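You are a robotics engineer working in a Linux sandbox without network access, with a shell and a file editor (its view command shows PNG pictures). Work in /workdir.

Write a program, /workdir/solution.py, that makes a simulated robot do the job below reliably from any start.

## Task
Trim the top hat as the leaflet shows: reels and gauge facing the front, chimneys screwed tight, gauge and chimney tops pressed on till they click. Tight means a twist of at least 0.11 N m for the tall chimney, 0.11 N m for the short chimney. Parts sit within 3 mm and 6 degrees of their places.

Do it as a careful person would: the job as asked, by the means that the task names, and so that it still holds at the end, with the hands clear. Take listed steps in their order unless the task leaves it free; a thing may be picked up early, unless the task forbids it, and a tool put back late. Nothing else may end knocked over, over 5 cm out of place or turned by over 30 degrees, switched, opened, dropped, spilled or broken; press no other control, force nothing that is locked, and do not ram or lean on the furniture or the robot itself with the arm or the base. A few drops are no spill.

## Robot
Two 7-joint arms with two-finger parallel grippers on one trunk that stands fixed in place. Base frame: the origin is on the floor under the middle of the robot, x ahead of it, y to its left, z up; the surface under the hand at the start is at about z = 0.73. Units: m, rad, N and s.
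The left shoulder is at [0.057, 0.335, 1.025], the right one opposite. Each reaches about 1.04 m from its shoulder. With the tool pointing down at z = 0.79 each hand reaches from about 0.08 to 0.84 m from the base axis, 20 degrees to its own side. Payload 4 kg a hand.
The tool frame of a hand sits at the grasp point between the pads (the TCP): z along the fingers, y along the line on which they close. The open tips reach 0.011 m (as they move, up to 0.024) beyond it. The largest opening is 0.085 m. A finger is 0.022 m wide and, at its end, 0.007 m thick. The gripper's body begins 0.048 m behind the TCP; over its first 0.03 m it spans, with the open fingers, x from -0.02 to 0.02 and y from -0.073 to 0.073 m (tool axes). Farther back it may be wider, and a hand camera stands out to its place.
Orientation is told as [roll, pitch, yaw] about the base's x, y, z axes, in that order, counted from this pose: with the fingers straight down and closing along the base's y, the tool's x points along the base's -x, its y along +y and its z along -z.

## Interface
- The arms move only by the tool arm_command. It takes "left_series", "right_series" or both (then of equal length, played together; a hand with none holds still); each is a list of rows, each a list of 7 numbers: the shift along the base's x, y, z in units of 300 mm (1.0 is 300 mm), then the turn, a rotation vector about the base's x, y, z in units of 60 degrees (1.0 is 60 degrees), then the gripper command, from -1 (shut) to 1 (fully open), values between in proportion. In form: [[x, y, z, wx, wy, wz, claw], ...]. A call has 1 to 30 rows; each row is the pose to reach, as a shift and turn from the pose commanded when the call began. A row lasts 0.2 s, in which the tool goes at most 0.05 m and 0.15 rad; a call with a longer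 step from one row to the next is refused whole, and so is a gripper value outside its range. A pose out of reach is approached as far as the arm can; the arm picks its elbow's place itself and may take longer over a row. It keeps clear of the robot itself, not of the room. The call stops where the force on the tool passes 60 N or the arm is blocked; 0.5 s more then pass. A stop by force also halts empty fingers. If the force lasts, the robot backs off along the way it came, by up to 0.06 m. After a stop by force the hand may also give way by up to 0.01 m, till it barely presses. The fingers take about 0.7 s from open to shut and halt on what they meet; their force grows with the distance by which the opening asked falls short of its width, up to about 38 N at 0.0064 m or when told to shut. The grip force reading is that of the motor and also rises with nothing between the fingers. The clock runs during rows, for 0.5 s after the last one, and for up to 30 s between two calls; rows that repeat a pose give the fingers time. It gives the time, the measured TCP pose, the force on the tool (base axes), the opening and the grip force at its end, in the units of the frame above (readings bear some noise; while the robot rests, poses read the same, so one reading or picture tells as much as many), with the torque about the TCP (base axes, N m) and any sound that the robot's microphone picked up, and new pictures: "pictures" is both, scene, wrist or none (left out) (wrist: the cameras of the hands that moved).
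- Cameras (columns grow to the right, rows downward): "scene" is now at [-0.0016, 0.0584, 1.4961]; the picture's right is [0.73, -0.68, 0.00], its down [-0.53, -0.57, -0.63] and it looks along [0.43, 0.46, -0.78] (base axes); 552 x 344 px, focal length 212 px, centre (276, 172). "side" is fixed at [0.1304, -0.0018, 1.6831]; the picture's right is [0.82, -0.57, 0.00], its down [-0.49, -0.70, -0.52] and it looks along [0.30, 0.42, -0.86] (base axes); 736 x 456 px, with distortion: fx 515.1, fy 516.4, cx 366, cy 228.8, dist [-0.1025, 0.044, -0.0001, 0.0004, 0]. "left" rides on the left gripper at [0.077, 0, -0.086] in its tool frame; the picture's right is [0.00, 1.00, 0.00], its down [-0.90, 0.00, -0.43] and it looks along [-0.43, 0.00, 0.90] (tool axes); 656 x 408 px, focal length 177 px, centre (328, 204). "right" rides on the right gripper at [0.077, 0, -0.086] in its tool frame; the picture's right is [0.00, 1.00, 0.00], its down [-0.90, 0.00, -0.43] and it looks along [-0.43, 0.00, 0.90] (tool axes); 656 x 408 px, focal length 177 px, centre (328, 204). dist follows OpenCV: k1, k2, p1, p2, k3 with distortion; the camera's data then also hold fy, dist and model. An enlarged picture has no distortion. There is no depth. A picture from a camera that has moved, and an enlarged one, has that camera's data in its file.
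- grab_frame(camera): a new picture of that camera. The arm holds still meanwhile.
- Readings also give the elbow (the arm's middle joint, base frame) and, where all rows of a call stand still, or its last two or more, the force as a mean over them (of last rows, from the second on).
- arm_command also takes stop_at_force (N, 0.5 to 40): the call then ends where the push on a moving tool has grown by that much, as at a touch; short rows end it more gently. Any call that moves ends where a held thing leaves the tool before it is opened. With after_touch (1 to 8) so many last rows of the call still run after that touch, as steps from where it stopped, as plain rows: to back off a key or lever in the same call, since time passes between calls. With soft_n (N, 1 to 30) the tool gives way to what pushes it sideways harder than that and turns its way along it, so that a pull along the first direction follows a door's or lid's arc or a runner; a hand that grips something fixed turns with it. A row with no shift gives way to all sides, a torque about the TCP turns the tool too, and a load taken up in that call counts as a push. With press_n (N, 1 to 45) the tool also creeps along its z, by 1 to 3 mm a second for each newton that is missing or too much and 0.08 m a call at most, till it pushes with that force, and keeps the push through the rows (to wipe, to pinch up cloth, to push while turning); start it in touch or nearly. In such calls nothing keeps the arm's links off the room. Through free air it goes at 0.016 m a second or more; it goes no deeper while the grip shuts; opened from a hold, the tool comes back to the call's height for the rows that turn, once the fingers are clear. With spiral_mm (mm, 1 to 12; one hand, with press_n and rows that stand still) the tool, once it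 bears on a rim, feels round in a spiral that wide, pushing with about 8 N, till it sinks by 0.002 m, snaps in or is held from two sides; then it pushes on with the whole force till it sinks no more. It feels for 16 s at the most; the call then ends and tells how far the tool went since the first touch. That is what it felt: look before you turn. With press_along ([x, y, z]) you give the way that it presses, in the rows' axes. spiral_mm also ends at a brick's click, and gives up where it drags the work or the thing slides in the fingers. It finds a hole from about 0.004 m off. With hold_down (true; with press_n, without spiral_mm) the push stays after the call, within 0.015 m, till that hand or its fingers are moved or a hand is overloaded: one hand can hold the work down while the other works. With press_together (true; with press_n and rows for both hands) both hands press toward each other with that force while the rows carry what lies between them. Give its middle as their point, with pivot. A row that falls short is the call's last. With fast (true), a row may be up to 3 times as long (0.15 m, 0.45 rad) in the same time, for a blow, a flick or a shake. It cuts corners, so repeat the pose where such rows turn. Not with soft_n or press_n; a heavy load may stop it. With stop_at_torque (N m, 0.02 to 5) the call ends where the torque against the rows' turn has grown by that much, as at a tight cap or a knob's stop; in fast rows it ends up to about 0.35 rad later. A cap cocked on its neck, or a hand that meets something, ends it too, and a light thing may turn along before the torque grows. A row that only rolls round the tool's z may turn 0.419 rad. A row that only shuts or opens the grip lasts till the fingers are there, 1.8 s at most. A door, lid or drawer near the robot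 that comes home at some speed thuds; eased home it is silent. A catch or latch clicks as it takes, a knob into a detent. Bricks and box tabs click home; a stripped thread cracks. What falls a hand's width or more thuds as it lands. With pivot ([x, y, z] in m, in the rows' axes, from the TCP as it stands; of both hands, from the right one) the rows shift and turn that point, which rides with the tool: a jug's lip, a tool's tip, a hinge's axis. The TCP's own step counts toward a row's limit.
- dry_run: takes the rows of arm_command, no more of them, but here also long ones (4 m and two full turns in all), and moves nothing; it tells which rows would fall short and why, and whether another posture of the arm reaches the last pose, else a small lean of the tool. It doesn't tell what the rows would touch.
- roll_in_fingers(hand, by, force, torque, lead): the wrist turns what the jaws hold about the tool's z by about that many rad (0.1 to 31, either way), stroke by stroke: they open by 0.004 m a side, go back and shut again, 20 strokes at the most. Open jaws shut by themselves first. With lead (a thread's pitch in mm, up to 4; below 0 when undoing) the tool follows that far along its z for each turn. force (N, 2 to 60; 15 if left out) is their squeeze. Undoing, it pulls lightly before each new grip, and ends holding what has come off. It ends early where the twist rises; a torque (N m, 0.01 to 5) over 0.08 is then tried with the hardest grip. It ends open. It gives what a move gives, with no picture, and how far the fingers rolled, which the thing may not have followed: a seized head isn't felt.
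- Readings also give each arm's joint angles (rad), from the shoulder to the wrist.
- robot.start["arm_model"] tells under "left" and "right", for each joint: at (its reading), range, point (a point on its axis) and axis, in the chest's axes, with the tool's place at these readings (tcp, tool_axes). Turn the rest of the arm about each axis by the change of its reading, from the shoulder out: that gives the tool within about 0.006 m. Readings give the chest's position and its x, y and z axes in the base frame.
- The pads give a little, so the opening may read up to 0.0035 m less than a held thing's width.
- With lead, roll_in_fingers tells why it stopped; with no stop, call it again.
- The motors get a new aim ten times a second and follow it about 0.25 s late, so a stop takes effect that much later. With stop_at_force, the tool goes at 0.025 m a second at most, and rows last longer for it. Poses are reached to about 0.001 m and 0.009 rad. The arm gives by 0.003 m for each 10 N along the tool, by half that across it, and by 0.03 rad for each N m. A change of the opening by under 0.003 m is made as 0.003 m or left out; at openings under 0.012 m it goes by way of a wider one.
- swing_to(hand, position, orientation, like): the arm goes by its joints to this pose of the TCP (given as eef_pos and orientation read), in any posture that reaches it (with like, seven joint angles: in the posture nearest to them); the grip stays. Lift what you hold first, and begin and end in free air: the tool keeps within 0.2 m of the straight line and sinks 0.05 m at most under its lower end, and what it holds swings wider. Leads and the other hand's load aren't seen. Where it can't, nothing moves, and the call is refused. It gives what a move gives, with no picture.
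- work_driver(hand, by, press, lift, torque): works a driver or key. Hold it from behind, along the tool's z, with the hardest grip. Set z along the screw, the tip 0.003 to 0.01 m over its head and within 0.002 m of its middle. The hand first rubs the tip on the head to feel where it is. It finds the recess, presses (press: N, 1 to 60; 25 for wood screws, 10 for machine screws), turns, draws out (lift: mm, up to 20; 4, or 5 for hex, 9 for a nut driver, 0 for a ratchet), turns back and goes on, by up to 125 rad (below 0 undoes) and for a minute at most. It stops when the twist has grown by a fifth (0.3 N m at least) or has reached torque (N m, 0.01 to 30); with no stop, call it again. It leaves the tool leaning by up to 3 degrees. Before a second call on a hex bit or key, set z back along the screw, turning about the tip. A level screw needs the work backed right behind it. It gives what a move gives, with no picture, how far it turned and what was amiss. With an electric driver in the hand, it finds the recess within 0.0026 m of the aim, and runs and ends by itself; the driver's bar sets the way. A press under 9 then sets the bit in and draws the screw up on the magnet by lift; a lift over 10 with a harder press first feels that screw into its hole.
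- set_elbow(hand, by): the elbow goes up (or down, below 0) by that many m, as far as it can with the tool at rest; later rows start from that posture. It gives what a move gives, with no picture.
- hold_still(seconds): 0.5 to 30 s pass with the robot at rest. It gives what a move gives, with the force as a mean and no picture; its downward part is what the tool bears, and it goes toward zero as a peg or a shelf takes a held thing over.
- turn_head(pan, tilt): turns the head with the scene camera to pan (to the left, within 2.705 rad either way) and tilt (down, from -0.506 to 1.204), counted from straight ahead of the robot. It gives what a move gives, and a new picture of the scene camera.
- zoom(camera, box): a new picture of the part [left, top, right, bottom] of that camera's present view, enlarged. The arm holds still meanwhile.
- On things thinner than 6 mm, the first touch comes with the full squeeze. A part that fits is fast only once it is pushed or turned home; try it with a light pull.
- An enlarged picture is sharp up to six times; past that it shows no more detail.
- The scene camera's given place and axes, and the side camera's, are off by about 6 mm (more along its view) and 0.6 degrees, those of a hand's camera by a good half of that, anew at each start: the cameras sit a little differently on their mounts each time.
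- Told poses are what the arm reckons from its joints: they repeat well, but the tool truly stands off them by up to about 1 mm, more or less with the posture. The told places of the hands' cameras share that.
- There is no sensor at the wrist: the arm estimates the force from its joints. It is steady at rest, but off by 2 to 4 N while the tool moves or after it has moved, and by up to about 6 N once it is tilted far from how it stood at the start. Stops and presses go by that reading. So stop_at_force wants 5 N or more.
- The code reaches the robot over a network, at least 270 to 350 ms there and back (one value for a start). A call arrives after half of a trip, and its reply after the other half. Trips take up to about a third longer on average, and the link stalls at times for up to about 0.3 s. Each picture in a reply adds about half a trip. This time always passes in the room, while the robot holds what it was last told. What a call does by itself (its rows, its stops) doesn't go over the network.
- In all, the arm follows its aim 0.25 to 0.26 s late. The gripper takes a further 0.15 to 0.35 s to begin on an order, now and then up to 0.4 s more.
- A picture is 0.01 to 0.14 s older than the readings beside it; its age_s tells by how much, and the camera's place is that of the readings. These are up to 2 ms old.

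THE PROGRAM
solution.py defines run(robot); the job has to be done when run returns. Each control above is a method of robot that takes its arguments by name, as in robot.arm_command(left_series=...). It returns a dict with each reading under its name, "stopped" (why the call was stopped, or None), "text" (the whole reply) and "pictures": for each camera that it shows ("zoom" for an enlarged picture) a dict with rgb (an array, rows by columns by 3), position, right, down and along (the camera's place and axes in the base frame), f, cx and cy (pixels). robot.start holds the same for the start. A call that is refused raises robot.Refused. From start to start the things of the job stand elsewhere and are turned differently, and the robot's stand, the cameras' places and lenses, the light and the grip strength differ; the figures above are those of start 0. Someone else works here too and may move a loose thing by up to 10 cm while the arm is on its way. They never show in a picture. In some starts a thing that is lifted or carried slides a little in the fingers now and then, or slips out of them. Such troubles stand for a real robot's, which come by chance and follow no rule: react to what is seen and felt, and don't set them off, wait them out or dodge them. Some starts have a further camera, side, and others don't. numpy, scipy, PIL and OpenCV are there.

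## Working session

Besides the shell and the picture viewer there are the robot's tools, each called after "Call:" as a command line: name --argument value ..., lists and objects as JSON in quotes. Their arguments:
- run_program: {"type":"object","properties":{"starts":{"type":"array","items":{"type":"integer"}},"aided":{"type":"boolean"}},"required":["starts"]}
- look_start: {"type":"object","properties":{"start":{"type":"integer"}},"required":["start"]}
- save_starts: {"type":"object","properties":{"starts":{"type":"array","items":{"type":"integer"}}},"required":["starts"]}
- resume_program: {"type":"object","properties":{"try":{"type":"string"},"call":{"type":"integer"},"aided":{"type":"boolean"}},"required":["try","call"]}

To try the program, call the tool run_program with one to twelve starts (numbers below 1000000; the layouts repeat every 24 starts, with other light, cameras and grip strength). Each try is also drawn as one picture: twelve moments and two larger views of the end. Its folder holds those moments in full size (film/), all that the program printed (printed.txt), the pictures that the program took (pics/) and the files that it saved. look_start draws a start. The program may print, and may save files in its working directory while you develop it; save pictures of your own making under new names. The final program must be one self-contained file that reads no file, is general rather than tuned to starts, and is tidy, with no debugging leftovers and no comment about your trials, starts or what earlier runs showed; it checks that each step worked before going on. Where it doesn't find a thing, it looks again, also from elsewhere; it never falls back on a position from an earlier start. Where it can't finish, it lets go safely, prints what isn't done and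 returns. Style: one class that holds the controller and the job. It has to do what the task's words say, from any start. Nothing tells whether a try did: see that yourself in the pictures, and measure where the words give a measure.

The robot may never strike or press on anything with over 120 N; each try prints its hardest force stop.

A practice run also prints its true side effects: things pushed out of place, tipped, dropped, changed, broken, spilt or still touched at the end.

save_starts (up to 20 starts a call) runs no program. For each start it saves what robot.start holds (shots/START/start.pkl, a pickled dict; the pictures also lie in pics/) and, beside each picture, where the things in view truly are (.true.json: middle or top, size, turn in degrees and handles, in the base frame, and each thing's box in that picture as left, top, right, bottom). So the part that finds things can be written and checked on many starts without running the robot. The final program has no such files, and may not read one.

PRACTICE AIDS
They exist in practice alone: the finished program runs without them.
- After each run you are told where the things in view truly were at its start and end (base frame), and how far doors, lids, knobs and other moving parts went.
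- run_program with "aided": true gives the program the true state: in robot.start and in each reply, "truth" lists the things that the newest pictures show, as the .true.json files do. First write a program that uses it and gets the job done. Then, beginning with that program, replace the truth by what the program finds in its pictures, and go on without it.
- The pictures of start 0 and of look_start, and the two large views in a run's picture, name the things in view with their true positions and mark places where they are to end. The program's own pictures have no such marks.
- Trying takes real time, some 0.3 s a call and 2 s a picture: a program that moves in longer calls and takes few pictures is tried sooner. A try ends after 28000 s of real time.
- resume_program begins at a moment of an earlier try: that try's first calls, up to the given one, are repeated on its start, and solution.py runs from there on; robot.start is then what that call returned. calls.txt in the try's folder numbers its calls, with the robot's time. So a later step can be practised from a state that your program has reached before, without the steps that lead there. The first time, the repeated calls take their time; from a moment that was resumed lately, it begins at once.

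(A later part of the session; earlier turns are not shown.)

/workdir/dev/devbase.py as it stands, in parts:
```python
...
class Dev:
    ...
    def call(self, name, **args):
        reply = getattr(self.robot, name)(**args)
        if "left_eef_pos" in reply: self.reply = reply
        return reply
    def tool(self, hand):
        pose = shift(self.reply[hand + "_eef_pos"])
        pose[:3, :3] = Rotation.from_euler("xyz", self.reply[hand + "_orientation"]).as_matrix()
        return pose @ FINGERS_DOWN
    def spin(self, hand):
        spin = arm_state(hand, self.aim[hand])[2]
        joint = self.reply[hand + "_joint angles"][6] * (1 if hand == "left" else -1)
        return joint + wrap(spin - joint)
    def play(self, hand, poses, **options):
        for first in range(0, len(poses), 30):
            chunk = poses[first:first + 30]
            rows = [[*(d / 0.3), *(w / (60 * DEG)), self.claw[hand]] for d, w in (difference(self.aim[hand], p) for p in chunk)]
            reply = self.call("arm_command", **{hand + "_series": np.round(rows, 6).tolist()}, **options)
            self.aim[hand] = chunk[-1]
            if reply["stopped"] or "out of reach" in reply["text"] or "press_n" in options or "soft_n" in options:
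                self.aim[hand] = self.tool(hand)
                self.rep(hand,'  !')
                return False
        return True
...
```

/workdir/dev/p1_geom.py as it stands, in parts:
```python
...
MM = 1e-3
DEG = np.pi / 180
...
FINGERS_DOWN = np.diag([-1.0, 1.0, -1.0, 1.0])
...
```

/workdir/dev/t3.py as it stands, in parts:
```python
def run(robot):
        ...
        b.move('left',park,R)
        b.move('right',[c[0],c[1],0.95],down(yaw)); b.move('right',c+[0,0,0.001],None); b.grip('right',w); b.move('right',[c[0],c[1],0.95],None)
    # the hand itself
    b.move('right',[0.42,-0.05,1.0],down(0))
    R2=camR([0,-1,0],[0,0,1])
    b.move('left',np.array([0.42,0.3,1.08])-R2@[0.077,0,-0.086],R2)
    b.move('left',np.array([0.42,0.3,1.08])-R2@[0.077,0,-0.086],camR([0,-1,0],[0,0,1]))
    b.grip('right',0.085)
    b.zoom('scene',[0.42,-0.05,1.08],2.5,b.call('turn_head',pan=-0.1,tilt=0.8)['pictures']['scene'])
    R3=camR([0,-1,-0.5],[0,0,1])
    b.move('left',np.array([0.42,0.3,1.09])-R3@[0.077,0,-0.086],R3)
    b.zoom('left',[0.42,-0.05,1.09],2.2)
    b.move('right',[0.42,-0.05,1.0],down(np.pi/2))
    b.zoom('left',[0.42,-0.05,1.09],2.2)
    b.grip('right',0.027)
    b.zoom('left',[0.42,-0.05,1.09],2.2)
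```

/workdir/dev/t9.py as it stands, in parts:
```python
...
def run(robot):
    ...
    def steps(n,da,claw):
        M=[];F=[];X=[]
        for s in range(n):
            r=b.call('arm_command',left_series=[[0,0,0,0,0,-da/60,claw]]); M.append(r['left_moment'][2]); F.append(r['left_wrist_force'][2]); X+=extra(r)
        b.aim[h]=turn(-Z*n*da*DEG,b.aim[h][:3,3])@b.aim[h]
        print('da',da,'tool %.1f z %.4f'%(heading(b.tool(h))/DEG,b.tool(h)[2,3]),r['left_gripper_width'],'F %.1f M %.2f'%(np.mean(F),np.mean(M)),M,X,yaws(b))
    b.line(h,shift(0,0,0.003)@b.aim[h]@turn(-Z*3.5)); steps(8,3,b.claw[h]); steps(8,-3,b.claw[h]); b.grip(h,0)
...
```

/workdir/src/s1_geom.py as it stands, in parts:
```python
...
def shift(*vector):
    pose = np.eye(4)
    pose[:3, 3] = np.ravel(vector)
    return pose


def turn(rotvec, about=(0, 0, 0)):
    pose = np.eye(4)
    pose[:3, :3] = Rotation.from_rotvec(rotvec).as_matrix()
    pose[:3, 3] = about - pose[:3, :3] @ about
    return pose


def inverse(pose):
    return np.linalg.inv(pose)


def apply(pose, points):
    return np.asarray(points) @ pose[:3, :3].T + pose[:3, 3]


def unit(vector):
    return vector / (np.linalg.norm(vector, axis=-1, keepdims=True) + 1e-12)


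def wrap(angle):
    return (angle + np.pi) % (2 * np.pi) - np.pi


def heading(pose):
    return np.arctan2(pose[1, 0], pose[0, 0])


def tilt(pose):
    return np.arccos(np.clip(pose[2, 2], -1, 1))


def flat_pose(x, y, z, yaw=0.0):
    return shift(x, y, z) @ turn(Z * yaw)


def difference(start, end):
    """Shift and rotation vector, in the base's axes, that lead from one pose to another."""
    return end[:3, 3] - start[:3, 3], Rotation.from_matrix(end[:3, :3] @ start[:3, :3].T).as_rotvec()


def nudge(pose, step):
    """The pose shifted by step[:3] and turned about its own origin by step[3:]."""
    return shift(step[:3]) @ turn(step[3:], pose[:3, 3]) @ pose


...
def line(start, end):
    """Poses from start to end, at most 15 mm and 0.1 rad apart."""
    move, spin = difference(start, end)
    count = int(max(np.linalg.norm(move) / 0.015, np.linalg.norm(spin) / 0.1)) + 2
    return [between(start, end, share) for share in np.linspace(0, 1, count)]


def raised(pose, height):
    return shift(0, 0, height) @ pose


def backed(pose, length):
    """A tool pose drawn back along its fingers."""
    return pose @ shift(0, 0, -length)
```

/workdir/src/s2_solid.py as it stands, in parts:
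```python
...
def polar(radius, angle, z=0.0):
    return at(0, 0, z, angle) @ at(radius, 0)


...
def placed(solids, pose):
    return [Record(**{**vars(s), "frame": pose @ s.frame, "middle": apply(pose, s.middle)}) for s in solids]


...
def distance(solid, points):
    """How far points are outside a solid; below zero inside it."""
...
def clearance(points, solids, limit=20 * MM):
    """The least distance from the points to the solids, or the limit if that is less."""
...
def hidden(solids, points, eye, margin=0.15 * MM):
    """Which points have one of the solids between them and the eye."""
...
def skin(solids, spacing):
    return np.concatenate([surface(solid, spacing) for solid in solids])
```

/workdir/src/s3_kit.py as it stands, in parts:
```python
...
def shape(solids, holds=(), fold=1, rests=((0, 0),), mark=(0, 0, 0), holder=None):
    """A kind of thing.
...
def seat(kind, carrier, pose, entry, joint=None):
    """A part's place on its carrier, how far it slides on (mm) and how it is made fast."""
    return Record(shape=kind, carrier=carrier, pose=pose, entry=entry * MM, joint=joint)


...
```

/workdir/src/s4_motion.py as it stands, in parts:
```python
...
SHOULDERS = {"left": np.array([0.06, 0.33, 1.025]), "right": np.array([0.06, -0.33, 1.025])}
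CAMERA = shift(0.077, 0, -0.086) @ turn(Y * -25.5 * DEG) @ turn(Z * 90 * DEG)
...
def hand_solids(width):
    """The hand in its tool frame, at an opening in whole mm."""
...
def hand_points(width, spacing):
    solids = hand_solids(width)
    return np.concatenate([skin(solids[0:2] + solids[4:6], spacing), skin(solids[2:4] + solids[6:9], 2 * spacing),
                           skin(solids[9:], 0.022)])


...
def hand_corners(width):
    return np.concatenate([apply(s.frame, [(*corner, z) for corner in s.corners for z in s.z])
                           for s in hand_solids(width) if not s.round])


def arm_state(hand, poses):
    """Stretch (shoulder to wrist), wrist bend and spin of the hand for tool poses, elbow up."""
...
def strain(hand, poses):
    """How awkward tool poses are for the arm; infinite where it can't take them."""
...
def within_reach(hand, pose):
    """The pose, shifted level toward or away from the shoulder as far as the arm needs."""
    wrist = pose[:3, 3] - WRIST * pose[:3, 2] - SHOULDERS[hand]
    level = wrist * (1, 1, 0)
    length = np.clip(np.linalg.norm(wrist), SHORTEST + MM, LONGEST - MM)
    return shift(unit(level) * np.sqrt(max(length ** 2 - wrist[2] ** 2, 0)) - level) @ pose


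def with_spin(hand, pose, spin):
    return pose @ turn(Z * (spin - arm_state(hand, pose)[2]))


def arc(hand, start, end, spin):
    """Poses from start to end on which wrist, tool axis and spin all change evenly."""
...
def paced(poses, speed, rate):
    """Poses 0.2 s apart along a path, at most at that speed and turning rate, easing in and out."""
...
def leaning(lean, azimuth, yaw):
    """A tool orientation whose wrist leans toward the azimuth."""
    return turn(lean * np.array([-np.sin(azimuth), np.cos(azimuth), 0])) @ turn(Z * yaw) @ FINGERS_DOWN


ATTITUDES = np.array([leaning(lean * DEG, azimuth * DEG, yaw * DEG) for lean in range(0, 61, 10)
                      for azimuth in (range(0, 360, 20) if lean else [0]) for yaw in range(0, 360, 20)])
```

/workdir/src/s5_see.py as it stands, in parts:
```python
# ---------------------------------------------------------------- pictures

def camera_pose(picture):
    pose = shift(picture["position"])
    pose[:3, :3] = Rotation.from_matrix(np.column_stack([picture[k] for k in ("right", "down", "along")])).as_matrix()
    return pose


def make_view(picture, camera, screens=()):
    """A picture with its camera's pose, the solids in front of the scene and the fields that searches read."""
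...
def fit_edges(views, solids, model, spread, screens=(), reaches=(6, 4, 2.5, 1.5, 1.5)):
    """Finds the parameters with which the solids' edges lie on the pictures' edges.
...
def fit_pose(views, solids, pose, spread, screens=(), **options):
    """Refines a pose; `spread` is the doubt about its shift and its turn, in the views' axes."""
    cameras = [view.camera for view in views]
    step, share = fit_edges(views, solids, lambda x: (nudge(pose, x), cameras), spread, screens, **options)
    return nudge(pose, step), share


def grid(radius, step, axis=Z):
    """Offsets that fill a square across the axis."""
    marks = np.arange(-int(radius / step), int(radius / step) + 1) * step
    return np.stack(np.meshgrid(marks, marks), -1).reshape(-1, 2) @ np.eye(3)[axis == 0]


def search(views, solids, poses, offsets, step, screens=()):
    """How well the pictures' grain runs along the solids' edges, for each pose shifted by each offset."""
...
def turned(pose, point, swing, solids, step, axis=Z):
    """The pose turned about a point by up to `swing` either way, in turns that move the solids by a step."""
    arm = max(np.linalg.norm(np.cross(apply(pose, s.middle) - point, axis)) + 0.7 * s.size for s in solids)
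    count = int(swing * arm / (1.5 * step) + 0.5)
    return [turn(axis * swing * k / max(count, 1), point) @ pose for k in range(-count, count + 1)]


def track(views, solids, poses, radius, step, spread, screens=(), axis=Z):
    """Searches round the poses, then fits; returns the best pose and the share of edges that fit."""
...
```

```bash
cd /workdir; cat > src/s7_job.py <<'E'
# ---------------------------------------------------------------- the controller and the job

GAP = 5 * MM
PITCH = 1.25 * MM
FEELING = [np.zeros(3)] * 2 + [1.6 * MM * polar(1, angle)[:3, 0] for angle in (0, 180, 60, 240, 120, 300)]
LYING_FLAT = np.array([4 * MM, 4 * MM, 0.2 * MM, 0.1 * DEG, 0.1 * DEG, 3 * DEG])
LYING_ANYHOW = np.array([4 * MM, 4 * MM, 1.5 * MM, 4 * DEG, 4 * DEG, 4 * DEG])
SEEN = 0.36


class Trouble(Exception):
    """A step didn't work out."""


class HatTrimmer:
    def __init__(self, robot):
        self.robot, self.reply = robot, robot.start
        self.lens = {hand: robot.start["pictures"][hand] for hand in SHOULDERS}
        self.mount = {hand: inverse(self.tool(hand)) @ camera_pose(self.lens[hand]) for hand in SHOULDERS}
        self.opening = {hand: self.width(hand) for hand in SHOULDERS}
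        self.things, self.on_hat, self.calibrated, self.balked = {}, ["hat"], [], []
        self.hand, self.held, self.last_seen, self.home = None, None, {}, None

    # ------------------------------------------------------------ moving

    def call(self, name, **arguments):
        try:
            reply = getattr(self.robot, name)(**arguments)
        except self.robot.Refused as refusal:
            raise Trouble(f"the robot refused {name}: {refusal}") from None
        if "left_eef_pos" in reply:
            self.reply = reply
        return reply

    def tool(self, hand=None):
        hand = hand or self.hand
        pose = shift(self.reply[hand + "_eef_pos"])
        pose[:3, :3] = Rotation.from_euler("xyz", self.reply[hand + "_orientation"]).as_matrix()
        return pose @ FINGERS_DOWN

    def width(self, hand=None):
        return self.reply[(hand or self.hand) + "_gripper_width"]

    def joints(self):
        return self.reply[self.hand + "_joint angles"]

    def spin(self):
        joint = self.joints()[6] * (1 if self.hand == "left" else -1)
        return joint + wrap(arm_state(self.hand, self.tool())[2] - joint)

    def play(self, poses, **options):
        """Runs the tool through poses 0.2 s apart; tells whether it got to the last one."""
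        claw = float(np.clip(self.opening[self.hand] / 0.0425 - 1, -1, 1))
        for first in range(0, len(poses), 30):
            steps = [difference(self.tool(), pose) for pose in poses[first:first + 30]]
            rows = [[*(move / 0.3), *(spin / 60 / DEG), claw] for move, spin in steps]
            reply = self.call("arm_command", **{self.hand + "_series": np.round(rows, 6).tolist()}, **options)
            if self.held and self.width() < max(self.held.width - 6 * MM, 0.3 * self.held.width):
                self.lose_hold()
            if reply["stopped"] or "out of reach" in reply["text"]:
                return False
        return True

    def move(self, goal, speed=0.15, **options):
        return self.play(paced([self.tool(), goal], speed, 0.6), **options)

    def grip(self, opening):
        self.opening[self.hand] = opening
        self.play([self.tool()])
        return self.width()

    def lose_hold(self):
        name, self.held = self.held.name, None
        self.forget(name, self.tool()[:3, 3])
        raise Trouble(f"the {name} slipped out of the fingers")

    def body(self):
        """Points on the hand and on what it holds, in the tool's frame."""
        if self.held:
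            load = apply(self.held.pose, self.things[self.held.name].shape.points)
            return np.concatenate([hand_points(round(self.held.width / MM), 8 * MM), load])
        return hand_points(round(max(self.opening[self.hand], self.width()) / MM), 8 * MM)

    def slack(self, path, points, solids):
        """By how much a path keeps the room it should; it may be tighter near its ends."""
        ends = [clearance(apply(pose, points), solids) for pose in (path[0], path[-1])]
        along = np.cumsum([0] + [np.linalg.norm(a[:3, 3] - b[:3, 3]) for a, b in zip(path, path[1:])])
        wanted = np.minimum(*(end - 0.3 * abs(end) + 0.08 * way for end, way in zip(ends, (along, along[-1] - along))))
        return min(clearance(apply(pose, points), solids, 0.012) - min(want, 0.012) for pose, want in zip(path, wanted))

    def travel(self, goal):
        """Goes to a pose by the lowest path that is clear of everything known."""
        start, points, solids = self.tool(), self.body(), self.solids(self.held and self.held.name)
        best = (-np.inf, None)
        for level in max(start[2, 3], goal[2, 3]) + np.array([-1, 0, 0.02, 0.045, 0.075, 0.11, 0.15, 0.2, 0.26]):
            a, b = (within_reach(self.hand, raised(p, level - p[2, 3])) if level > p[2, 3] else p for p in (start, goal))
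            path = line(start, a)[:-1] + arc(self.hand, a, b, self.spin()) + line(b, goal)[1:]
            best = max(best, (self.slack(path, points, solids), path), key=lambda pair: pair[0])
            if best[0] >= 0:
                break
        if best[0] < -8 * MM:
            raise Trouble("no clear way for the hand")
        arrived = self.play(paced(best[1], 0.2, 0.66))
        if abs(self.joints()[2]) > 0.4:
            self.call("set_elbow", hand=self.hand, by=0.3)
        if not arrived and not (self.near(goal, 0.04, 0.5) and self.move(goal)):
            self.balked.append(goal)
            raise Trouble("the arm didn't get to its goal")

    def near(self, pose, length, angle):
        move, spin = difference(self.tool(), pose)
        return np.linalg.norm(move) < length and np.linalg.norm(spin) < angle

    def park(self):
        spot = SHOULDERS[self.hand] * (1, 1.5, 1) + (0.25, 0, 0.08)
        self.travel(with_spin(self.hand, shift(spot) @ FINGERS_DOWN, np.clip(self.spin(), -1.5, 1.5)))

    def use(self, hand):
        """Makes a hand the working one, with the other out of its way."""
        if hand != self.hand:
            self.hand = next(other for other in SHOULDERS if other != hand)
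            self.park()
            self.hand = hand

    # ------------------------------------------------------------ what is where

    def note(self, name, kind, pose, entry=0.0):
        self.things[name] = Record(shape=kind, pose=pose, entry=entry)

    def forget(self, name, point):
        del self.things[name]
        self.last_seen[name] = point

    def solids(self, *without):
        if "board" not in self.things:
            return [box((-2000, 2000), (-2000, 2000), (0, 1000))]
        return [solid for name, thing in self.things.items() if name not in without
                for solid in placed(thing.shape.solids, thing.pose)]

    def update(self, name, pose):
        """Takes a new pose for a thing; all that is on the hat moves as one."""
        step = pose @ inverse(self.things[name].pose)
        for other in self.on_hat if name in self.on_hat else [name]:
            self.things[other].pose = step @ self.things[other].pose

    def where(self, place):
        return self.things[place.carrier].pose @ place.pose

    def nearest_hand(self, point):
        return min(self.calibrated or SHOULDERS,
                   key=lambda hand: np.linalg.norm(SHOULDERS[hand] - point) - 0.12 * (hand == self.hand))

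    # ------------------------------------------------------------ looking

    def picture(self, points, margin):
        """An enlarged picture by the working hand's camera that takes in the points."""
        lens, mount = self.lens[self.hand], self.mount[self.hand]
        q = apply(inverse(self.tool() @ mount), np.reshape(points, (-1, 3)))
        depth = np.maximum(q[:, 2:], 0.05)
        size = np.array(lens["rgb"].shape[1::-1])
        low, high = (np.clip((lens["cx"], lens["cy"]) + lens["f"] * (q[:, :2] + side * margin) / depth, 0, size)
                     for side in (-1, 1))
        low, high = low.min(0), high.max(0)
        half = size / 2 * np.clip(np.max((high - low) / size), 0.22, 0.9)
        middle = np.clip((low + high) / 2, half, size - half)
        reply = self.call("zoom", camera=self.hand, box=np.round([*(middle - half), *(middle + half)], 1).tolist())
        screens = placed(hand_solids(round(self.width() / MM)), self.tool())
        return make_view(reply["pictures"]["zoom"], self.tool() @ mount, screens)

    def view_from(self, eye, point):
        """Brings the camera as near to `eye` as the arm allows, facing the point."""
        poses, points, solids = ATTITUDES.copy(), self.body(), self.solids()
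        for _ in range(14):
            poses[:, :3, 3] = eye - poses[:, :3, :3] @ CAMERA[:3, 3]
            askew = np.arccos(np.clip(poses[:, :3, 2] @ unit(point - eye), -1, 1))
            cost = strain(self.hand, poses) + 8 * askew ** 2 + 0.3 * abs(arm_state(self.hand, poses)[2] - self.spin())
            for k in np.argsort(cost)[:12]:
                if cost[k] < 6 and clearance(apply(poses[k], points), solids, 0.03) >= 0.025:
                    return self.travel(poses[k].copy())
            level = (eye - SHOULDERS[self.hand]) * (1, 1, 0)
            eye = eye + unit(level) * np.clip(0.45 - np.linalg.norm(level), -0.03, 0.03) + 0.01 * Z
        raise Trouble("no place to look from")

    def toward_arm(self, point, angle=0.0):
        return apply(turn(Z * angle), unit((SHOULDERS[self.hand] - point) * (1, 1, 0)))

    def find_hat(self):
        """Picks out likely hats in wide pictures and lets a hand's camera confirm one."""
        pictures = list(self.robot.start["pictures"].items())
        pictures = [picture for name, picture in pictures if name != "side"]
        for pan in (None, 0.0, 0.7, -0.7):
            if pan is not None:
                pictures = list(self.call("turn_head", pan=pan, tilt=0.9)["pictures"].values())
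            for pose in likely_hats([make_view(picture, camera_pose(picture)) for picture in pictures]):
                top = apply(pose, 0.09 * Z)
                self.use(self.nearest_hand(top))
                self.view_from(top + 0.12 * self.toward_arm(top) + 0.3 * Z, top)
                views = [self.picture(top, 0.13)]
                pose, _ = track(views, HAT.solids[:3], [pose], 0.04, 3 * MM, LYING_FLAT)
                poses = [pose @ at(0, 0, 0, yaw) for yaw in range(0, 360, 3)]
                pose, studs = track(views, HAT.solids[3:], poses, 3 * MM, MM, LYING_FLAT)
                pose, share = fit_pose(views, HAT.solids, pose, LYING_FLAT)
                if min(share, studs) > SEEN:
                    self.note("hat", HAT, pose)
                    self.note("board", BOARD, pose)
                    return
        raise Trouble("the hat is nowhere to be seen")

    def calibrate(self):
        """Finds how the hand's camera truly sits, from the crown seen with the wrist turned three ways."""
        hat, views, tools = self.things["hat"].pose, [], []
        top = apply(hat, 0.09 * Z)
        azimuth = np.arctan2(*self.toward_arm(top)[1::-1])
        for spin in np.array([-2.0, 0.0, 2.0]) * (1 if self.spin() < 0 else -1):
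            poses = [with_spin(self.hand, backed(shift(top) @ leaning(lean * DEG, azimuth, 0), 0.09), spin)
                     for lean in range(0, 50, 5)]
            poses = [pose for pose in poses if arm_state(self.hand, pose)[0] < 0.7
                     and clearance(apply(pose, self.body()), self.solids()) > 0.012]
            if poses:
                self.travel(poses[0])
                views.append(self.picture(top, 0.1))
                tools.append(self.tool())
        mount = self.mount[self.hand]
        step, share = fit_edges(views, HAT.solids, lambda x: (nudge(hat, x[:6]), [t @ nudge(mount, x[6:]) for t in tools]),
                                [*LYING_FLAT, *[4 * MM] * 3, *[0.5 * DEG] * 3], reaches=(20, 14, 9, 6, 4, 2.5, 1.5, 1.5))
        if len(views) > 1 and share > SEEN:
            self.mount[self.hand] = nudge(mount, step[6:])
            self.update("hat", nudge(hat, step[:6]))
            self.calibrated.append(self.hand)

    def look_over(self, spots):
        """Pictures of spots on the table, from two sides."""
        middle, views = np.mean(spots, 0), []
        self.use(self.nearest_hand(middle))
        for angle in (-0.9, 0.9):
            self.view_from(middle + 0.12 * self.toward_arm(middle, angle) + 0.28 * Z, middle)
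            views += [self.picture(spot, 0.15) for spot in spots]
        return views

    def survey(self, names):
        """Looks for the parts where they were last seen, then all over the table."""
        board = self.things["board"].pose
        rounds = [[self.last_seen[name] * (1, 1, 0) + BOARD_TOP * Z] for name in names if name in self.last_seen]
        rounds += [apply(board, np.array([(x, y, 0) for x, y in spots]) * MM) for spots in SURVEY]
        for spots in rounds:
            self.identify(self.look_over(spots), spots)
            if all(name in self.things for name in names):
                return
        raise Trouble("not seen anywhere: " + ", ".join(name for name in names if name not in self.things))

    def locate(self, name, view, radius=0.012, swing=5 * DEG, about=None):
        """Finds a thing anew near its known pose; tells whether it is there."""
        thing, step = self.things[name], 1.5 * MM
        upright = tilt(thing.pose) < 1 * DEG
        swing = 0.0 if upright and thing.shape.fold > 2 else swing
        about = apply(thing.pose, thing.shape.mark) if about is None else about
        screens = self.solids(name, "board", self.held and self.held.name)
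        if self.held:
            screens += placed(self.things[self.held.name].shape.solids, self.tool() @ self.held.pose)
        pose, share = track([view], thing.shape.solids, turned(thing.pose, about, swing, thing.shape.solids, step),
                            radius, step, LYING_FLAT if upright else LYING_ANYHOW, screens)
        if share > SEEN:
            self.update(name, flat_pose(*pose[:2, 3], thing.pose[2, 3], heading(pose)) if upright else pose)
        return share > SEEN

    def look_at(self, name, margin=0.02):
        thing = self.things[name]
        return self.picture(apply(thing.pose, thing.shape.points), margin)

    def look_in_hand(self):
        """Measures how the held part sits in the fingers."""
        held, kind = self.held, self.things[self.held.name].shape
        view = self.picture(apply(self.tool() @ held.pose, kind.points), 0.012)
        view.camera, view.screens = self.mount[self.hand], hand_solids(round(self.width() / MM))
        poses = turned(held.pose, held.handle, 20 * DEG, kind.solids, 1.5 * MM, Y)
        slid, loose = track([view], kind.solids, poses, 0.014, 1.5 * MM,
                            [3 * MM, 0.4 * MM, 3 * MM, 2 * DEG, 5 * DEG, 2 * DEG], axis=Y)
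        kept, tight = fit_pose([view], kind.solids, held.pose,
                               [0.4 * MM, 0.3 * MM, 0.4 * MM, 0.5 * DEG, 0.5 * DEG, 0.5 * DEG])
        if max(loose, tight) > SEEN:
            held.pose = kept if tight > loose - 0.04 else slid

    # ------------------------------------------------------------ planning

    def ease(self, hand, kind, pose, entry):
        """What each grasp of a part at that pose costs the arm; infinite if it is out of reach."""
        tools = pose @ kind.grasps
        cost = strain(hand, tools) + kind.costs[:, None] + 0.4 * (hand != self.hand) + 4 * (hand not in self.calibrated)
        cost += 0.3 * (strain(hand, raised(tools, entry + 0.02)) + strain(hand, backed(tools, 0.06)))
        cost[abs(tools[..., 2, 1]) > 0.3] = np.inf
        floor = apply(pose, kind.points)[:, 2].min()
        for width in np.unique(kind.widths):
            these = kind.widths == width
            lowest = np.min(tools[these][..., 2, :3] @ hand_corners(round((width + 2 * GAP) / MM)).T, -1)
            cost[these] += np.where(lowest + tools[these][..., 2, 3] > floor + 1.5 * MM, 0, np.inf)
        for failed in self.balked:
            alike = np.einsum("...ij,ij->...", tools[..., :3, :3], failed[:3, :3]) > 2.85
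            cost[alike & (np.linalg.norm(tools[..., :3, 3] - failed[:3, 3], axis=-1) < 0.1)] += 6
        return cost

    def crowding(self, kind, pose, entry, tool, width, others):
        """What the lack of room costs a hand that comes to a part along its fingers and lifts it."""
        points = hand_points(round((width + 2 * GAP) / MM), 4 * MM)
        with_part = others + placed(kind.solids, pose)
        room = 7 * MM
        ways = [(backed(tool, length), with_part) for length in (0, 0.015, 0.035, 0.06)]
        for way, solids in ways + [(raised(tool, height), others) for height in np.arange(0.02, entry + 0.02, 0.02)]:
            room = clearance(apply(way, points), solids, room)
            if room < 1.2 * MM:
                return np.inf
        return (max(4.5 * MM - room, 0) / (2.5 * MM)) ** 2

    def stops(self, name):
        """Places where a part may be put down to be taken anew."""
        thing, board = self.things[name], self.things["board"].pose
        kind, others = thing.shape, self.solids(name, "board")
        size = max(np.linalg.norm(apply(rest, kind.points)[:, :2], axis=1).max() for rest in kind.rests)
        spots = np.array([(x, y, 12) for x in range(-380, 381, 20) for y in range(-120, 121, 20)]) * MM
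        spots = spots[np.all(abs(spots[:, :2]) < (0.43, 0.165) - 0.7 * size, 1)]
        room = np.min([distance(solid, apply(board, spots)) for solid in others], 0) - size
        chosen = set()
        for hand, wish in itertools.product(SHOULDERS, (0.0, 1.0)):
            away = abs(np.linalg.norm((apply(board, spots) - SHOULDERS[hand])[:, :2], axis=1) - 0.48)
            way = np.linalg.norm(apply(board, spots) - thing.pose[:3, 3], axis=1)
            chosen.add(np.argmin(np.where(room > 0.01, away + wish * way - 3 * np.minimum(room, 0.05), np.inf)))
        places = [seat(kind, "board", shift(*spots[k, :2], 0) @ at(0, 0, 0, yaw) @ rest, 0)
                  for k in chosen if room[k] > 0.01 for rest in kind.rests
                  for yaw in range(0, 1 if kind.fold > 2 and tilt(rest) < DEG else 360, 15 if kind.fold == 1 else 30)]
        for holder, stand in self.things.items():
            if kind.holder and holder.startswith(kind.holder) and clearance(
                    apply(stand.pose, [0.03 * Z]), self.solids(name, holder)) > 5 * MM:
                places += [seat(kind, holder, at(0, 0, 0, yaw), stand.shape.solids[0].z[1] / MM)
                           for yaw in range(0, 360 // kind.fold, 15)]
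        return places

    def route(self, name, places):
        """The first move of the cheapest way to bring a part to places[0], by way of the other places."""
        thing, hands, others = self.things[name], list(SHOULDERS), self.solids(name)
        kind = thing.shape
        nodes = [(thing.pose, thing.entry)] + [(self.where(place), place.entry) for place in places]
        cost = np.array([[self.ease(hand, kind, *node) for hand in hands] for node in nodes], np.float32)
        if places[0].carrier != "board":
            cost[1, [hand not in self.calibrated for hand in hands]] = np.inf
        checked, best = np.zeros(cost.shape, bool), cost.min(-1)
        while chain := cheapest_chain(best.reshape(len(nodes), -1)):
            grips = [(node, *np.unravel_index(hold, best.shape[1:])) for start, end, hold in chain for node in (start, end)]
            grips = [(*grip, cost[grip].argmin()) for grip in grips]
            unchecked = [grip for grip in grips if not checked[grip]]
            if not unchecked:
                (_, hand, k, twin), (end, _, _, end_twin) = grips[:2]
                return Record(hand=hands[hand], grasp=kind.grasps[k, twin], width=kind.widths[k], place=places[end - 1],
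                              goal=nodes[end][0] @ kind.grasps[k, end_twin])
            for grip in unchecked:
                node, _, k, twin = grip
                extra = self.crowding(kind, *nodes[node], nodes[node][0] @ kind.grasps[k, twin], kind.widths[k], others)
                cost[node, :, k, twin] += extra
                checked[node, :, k, twin] = True
                best[node, :, k] = cost[node, :, k].min(-1)
                if extra > 0:
                    break
        return None

    def plan(self, name):
        move = self.route(name, [LEAFLET[name]]) or self.route(name, [LEAFLET[name], *self.stops(name)])
        if not move:
            raise Trouble(f"no way to bring the {name} to its place")
        return move

    # ------------------------------------------------------------ handling

    def standoff(self, kind, grasp):
        """How far back along the fingers the hand is clear of a part."""
        q = apply(inverse(grasp), kind.points)
        return np.clip(0.04 - q[np.hypot(q[:, 0], q[:, 1]) < 0.03, 2].min(), 0.035, 0.09)

    def take_hold(self, name, hand, grasp, width):
        """Looks at a part from close by and shuts the fingers on it; False if it has been moved."""
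        thing = self.things[name]
        self.use(hand)
        self.opening[hand] = width + 2 * GAP
        planned, standoff = thing.pose @ grasp, self.standoff(thing.shape, grasp)
        self.travel(within_reach(hand, backed(planned, standoff)))
        if not self.locate(name, self.look_at(name, 0.03), 0.025, 15 * DEG):
            if name not in self.on_hat:
                self.forget(name, planned[:3, 3])
            raise Trouble(f"the {name} isn't where it was")
        tool = thing.pose @ grasp
        move, spin = difference(planned, tool)
        if np.linalg.norm(move) > 6 * MM or np.linalg.norm(spin) > 6 * DEG:
            return False
        self.move(within_reach(hand, backed(tool, standoff - 0.008)))
        self.move(tool, 0.05, stop_at_force=12)
        if self.near(tool, 2.5 * MM, 0.05):
            felt = self.grip(0)
            if max(width - 4 * MM, 0.3 * width) < felt < width + 2.5 * MM:
                return True
        self.let_go(width, standoff)
        raise Trouble(f"the fingers didn't get hold of the {name}")

    def let_go(self, width, standoff):
        self.held = None
        self.grip(width + 2 * GAP)
        self.move(within_reach(self.hand, backed(self.tool(), standoff)), 0.1)

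    def pick(self, name, move):
        if not self.take_hold(name, move.hand, move.grasp, move.width):
            return False
        thing = self.things[name]
        pose = inverse(self.tool()) @ thing.pose
        pose[1, 3] = inverse(move.grasp)[1, 3]
        self.held = Record(name=name, pose=pose, width=move.width, handle=12 * MM * Z)
        self.move(raised(self.tool(), thing.entry + 0.012), 0.06)
        return True

    def goal(self, place, like):
        """The tool's pose that puts the held part at its place, turned much like the one given."""
        held, pose, others = self.held, self.where(place), self.solids(self.held.name)
        tools = pose @ place.shape.twins @ inverse(held.pose)
        cost = strain(self.hand, tools) + [8 * np.linalg.norm(difference(like, tool)[1]) for tool in tools]
        points = hand_points(round(held.width / MM) + 4, 4 * MM)
        for k in np.argsort(cost):
            if np.isfinite(cost[k]) and clearance(apply(tools[k], points), others) > 0:
                return tools[k]
        raise Trouble(f"the {held.name} sits badly in the fingers")

    def take_aim(self, place, goal):
        """Hovers where the camera sees the place past the held part, and measures both."""
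        carrier, points, others = self.things[place.carrier], self.body(), self.solids(self.held.name)
        target = self.where(place)
        reach = np.hypot(*place.shape.points[:, :2].T).max() + 0.012
        marks = skin([solid for solid in placed(carrier.shape.solids, carrier.pose) if solid.stuff], 4 * MM)
        marks = marks[(np.hypot(*(marks - target[:3, 3])[:, :2].T) < reach) & (marks[:, 2] > target[2, 3])]
        load = hand_solids(round(self.held.width / MM)) + placed(place.shape.solids, self.held.pose)

        def merit(pose):
            free = np.isfinite(strain(self.hand, pose)) and clearance(apply(pose, points), others) > 0.008
            covered = hidden(placed(load, pose), marks, (pose @ CAMERA)[:3, 3]).mean() if len(marks) else 0
            return 5 * free - covered - 3 * np.linalg.norm(pose[:3, 3] - goal[:3, 3])

        shifts = [np.zeros(3)] + [polar(r, angle)[:3, 3] for r in (25, 50, 80) for angle in range(0, 360, 45)]
        self.travel(max((within_reach(self.hand, shift(way + (place.entry + height) * Z) @ goal)
                         for way in shifts for height in (0.02, 0.04)), key=merit))
        self.look_in_hand()
        if place.carrier != "board":
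            view = self.picture(marks, 0.05)
            if not self.locate(place.carrier, view):
                raise Trouble(f"the {place.carrier} isn't where it was")

    def put(self, place, goal):
        """Slides the held part onto its place, feeling round if it lands beside it."""
        for attempt, offset in enumerate(FEELING):
            if attempt in (0, 1, 5):
                self.take_aim(place, self.goal(place, goal))
            goal = shift(offset) @ self.goal(place, goal)
            above = raised(goal, place.entry + 6 * MM)
            self.travel(above)
            self.move(raised(goal, -1.5 * MM), 0.02, stop_at_force=9)
            if not place.entry or self.tool()[2, 3] - goal[2, 3] < max(0.3 * place.entry, 7.5 * MM * bool(place.joint)):
                return goal
            self.move(raised(above, 4 * MM), 0.06)
        raise Trouble(f"the {self.held.name} won't go onto its place")

    def heard(self, word):
        return word in self.reply["text"]

    def press(self, goal):
        """Pushes the held part down, harder each time, till it clicks."""
        for force in (8, 8, 8, 8, 8):
            if self.heard("click"):
                return
            self.move(raised(self.tool(), -0.006), 0.008, stop_at_force=force)

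    def check(self, name):
        """Looks whether a part that was let go sits at its place; if so it now belongs to the hat."""
        place, thing = LEAFLET[name], self.things[name]
        view = self.look_at(name, 0.04)
        self.locate(place.carrier, view, 0.006, 3 * DEG)
        target = self.where(place)
        poses = [raised(target, height) for height in np.arange(0, place.entry + 0.004, 0.004)]
        pose, share = track([view], thing.shape.solids, poses, 0.006, 1.5 * MM, LYING_ANYHOW, self.solids(name, "board"))
        if share < SEEN:
            self.forget(name, target[:3, 3])
            raise Trouble(f"the {name} isn't on the hat")
        thing.pose, thing.entry = pose, place.entry
        off, twist = pose[:3, 3] - target[:3, 3], wrap(heading(pose) - heading(target)) * (thing.shape.fold <= 2)
        if np.hypot(*off[:2]) > 4 * MM or off[2] > (8 if place.joint == "screw" else 4) * MM or abs(twist) > 4 * DEG:
            raise Trouble(f"the {name} doesn't sit right")
        thing.pose = flat_pose(*pose[:2, 3], target[2, 3], heading(pose)) if thing.shape.fold == 1 else target
        self.on_hat.append(name)

    def strokes(self, name):
        """The hand and the longest run of grasps, clockwise from above, by which a chimney can be turned."""
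        thing, others = self.things[name], self.solids(name)
        kind = thing.shape
        cost = np.array([self.ease(hand, kind, thing.pose, 0.0) for hand in self.calibrated])
        checked = np.zeros(cost.shape, bool)
        while True:
            merit = np.array([sum(np.roll(cost, k, -1) for k in range(count + 1)) / (count + 1) + 12 / count
                              for count in range(2, 14)])
            if np.isinf(merit.min()):
                raise Trouble(f"no room to turn the {name}")
            count, hand, k, first = np.unravel_index(merit.argmin(), merit.shape)
            twins = (first - np.arange(count + 3)) % kind.fold
            if checked[hand, k, twins].all():
                return self.calibrated[hand], kind.grasps[k, first], kind.widths[k], (count + 2) * 2 * np.pi / kind.fold
            for twin in twins[~checked[hand, k, twins]]:
                cost[:, k, twin] += self.crowding(kind, thing.pose, 0.0, thing.pose @ kind.grasps[k, twin],
                                                  kind.widths[k], others)
                checked[:, k, twin] = True

    def twist(self, axis, angle, sink=0.0, rate=0.66):
        """Turns the tool clockwise round an upright axis while it sinks by that much."""
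        start = self.tool()
        shares = np.linspace(0, 1, int(abs(angle) / 0.1) + 2)
        return self.play(paced([raised(turn(-Z * angle * s, axis) @ start, -sink * s) for s in shares], 0.2, rate))

    def hat_turn(self, axis):
        """Looks how far the hat has turned clockwise round a stud since it was last seen."""
        before = heading(self.things["hat"].pose)
        if not self.locate("plate", self.look_at("plate", 0.03), 0.006, 60 * DEG, axis):
            raise Trouble("the plate can't be made out")
        return wrap(before - heading(self.things["hat"].pose))

    def screw(self, name):
        """Screws a chimney down till the whole hat turns with it, then on against a light press.

        The hat's own friction on the board is more than the twist asked for, and the press adds to it.
        """
        thing, done, dragged = self.things[name], 0.0, 0.0
        while True:
            hand, grasp, width, sweep = self.strokes(name)
            if self.take_hold(name, hand, raised(grasp, 3 * MM), width):
                break
        for _ in range(70):
            axis = thing.pose[:3, 3]
            angle = min(sweep, max(2.85 * 2 * np.pi - done, 30 * DEG))
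            if dragged > 5 * DEG:
                self.move(raised(self.tool(), -2 * MM), 0.02)
                self.twist(axis, min(sweep, 35 * DEG), rate=0.5)
                self.let_go(width, self.standoff(thing.shape, grasp))
                self.hat_turn(axis)
                return
            self.twist(axis, angle, PITCH * angle / (2 * np.pi))
            done += angle
            self.grip(width + 2 * GAP)
            if done > 2.5 * 2 * np.pi:
                dragged += self.hat_turn(axis)
            self.twist(axis, -angle)
            start = raised(thing.pose @ grasp, max(3 * MM - PITCH * done / (2 * np.pi), 0))
            self.move(shift(thing.pose[:3, 3] - start[:3, 3]) @ shift(0, 0, 0) @ start if False else self.tool())
            self.grip(0)
        raise Trouble(f"the {name} doesn't get tight")

    # ------------------------------------------------------------ the job

    def put_away(self):
        """Sets down whatever is still held, where there is room."""
        held = self.held
        thing = self.things[held.name]
        for place in sorted(self.stops(held.name), key=lambda place: tilt(place.pose)):
            try:
                goal = self.goal(place, self.tool())
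            except Trouble:
                continue
            self.put(place, goal)
            thing.pose, thing.entry = self.where(place), place.entry
            break
        self.let_go(held.width, self.standoff(thing.shape, inverse(held.pose)))

    def bring(self, name):
        """Makes one move with a part: to its place, or to a stop on the way there."""
        if name not in self.things:
            self.survey([name])
        move = self.plan(name)
        if not self.pick(name, move):
            return
        goal = self.put(move.place, move.goal)
        if move.place.joint == "click":
            self.press(goal)
        thing, grasp = self.things[name], inverse(self.held.pose)
        thing.pose, thing.entry = self.where(move.place), move.place.entry
        self.let_go(move.width, self.standoff(thing.shape, grasp))
        if move.place is LEAFLET[name]:
            self.check(name)

    def persist(self, step, done, tries):
        """Repeats a step till it is done, recovering from what goes wrong."""
        trouble = Trouble("too many tries")
        for _ in range(tries):
            try:
                if self.held:
                    self.put_away()
                step()
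            except Trouble as error:
                trouble = error
                print("trying again:", error)
            if done():
                return
        raise trouble

    def get_ready(self):
        self.find_hat()
        for hand in sorted(SHOULDERS, key=lambda hand: hand != self.hand):
            if hand == self.hand or np.linalg.norm(self.things["hat"].pose[:2, 3] - SHOULDERS[hand][:2]) < 0.87:
                self.use(hand)
                self.calibrate()
        self.things["board"].pose = self.things["hat"].pose
        self.survey(list(LEAFLET))

    def run(self):
        self.get_ready()
        for name, place in LEAFLET.items():
            self.persist(lambda: self.bring(name), lambda: name in self.on_hat, 10)
            if place.joint == "screw":
                self.screw(name)
        self.park()


def run(robot):
    HatTrimmer(robot).run()
E
cat > src/s6_find.py <<'E'
# ---------------------------------------------------------------- finding things, and ways to move them

SURVEY = [[(110, -110), (330, -90), (280, 130)], [(-300, 0)], [(-120, -130), (0, 0)], [(430, 200), (470, 0)],
          [(-330, 170), (-450, -80)]]


def likely_hats(views):
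    """The poses at which wide pictures show the outline of a hat best."""
    solids = [rod(140, 0, 5, "felt", rims="top"), HAT.solids[1]]
    offsets, found = grid(0.05, 0.008), []
    for x, y in itertools.product(np.arange(0.25, 1.1, 0.1), np.arange(-0.8, 0.9, 0.1)):
        pose = flat_pose(x, y, BOARD_TOP)
        scores = search(views, solids, [pose], offsets, 0.008)[0]
        found.append((scores.max(), shift(offsets[scores.argmax()]) @ pose))
    poses = []
    for score, pose in sorted(found, key=lambda pair: -pair[0]):
        if score > 0.18 and all(np.linalg.norm(pose[:3, 3] - other[:3, 3]) > 0.08 for other in poses):
            poses.append(pose)
    return poses[:2]


def cheapest_chain(cost, penalty=5.0, most=3):
    """The cheapest moves (from, to, hold) from node 0 to node 1, given each hold's cost at each node."""
    to_go = np.where(np.arange(len(cost)) == 1, 0.0, np.inf)
    levels = []
    for _ in range(most if len(cost) > 2 else 1):
        arrive = cost + to_go[:, None]
        ends, leave = arrive.argmin(0), cost + arrive.min(0)
        holds, to_go = leave.argmin(1), leave.min(1) + penalty
        levels.append((ends, holds, to_go[0]))
        to_go[:2] = np.inf
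    count = int(np.argmin([level[2] for level in levels]))
    if np.isinf(levels[count][2]):
        return []
    chain, node = [], 0
    for ends, holds, _ in levels[count::-1]:
        chain.append((node, ends[holds[node]], holds[node]))
        node = chain[-1][1]
    return chain


E
```

```text
(no output)
```

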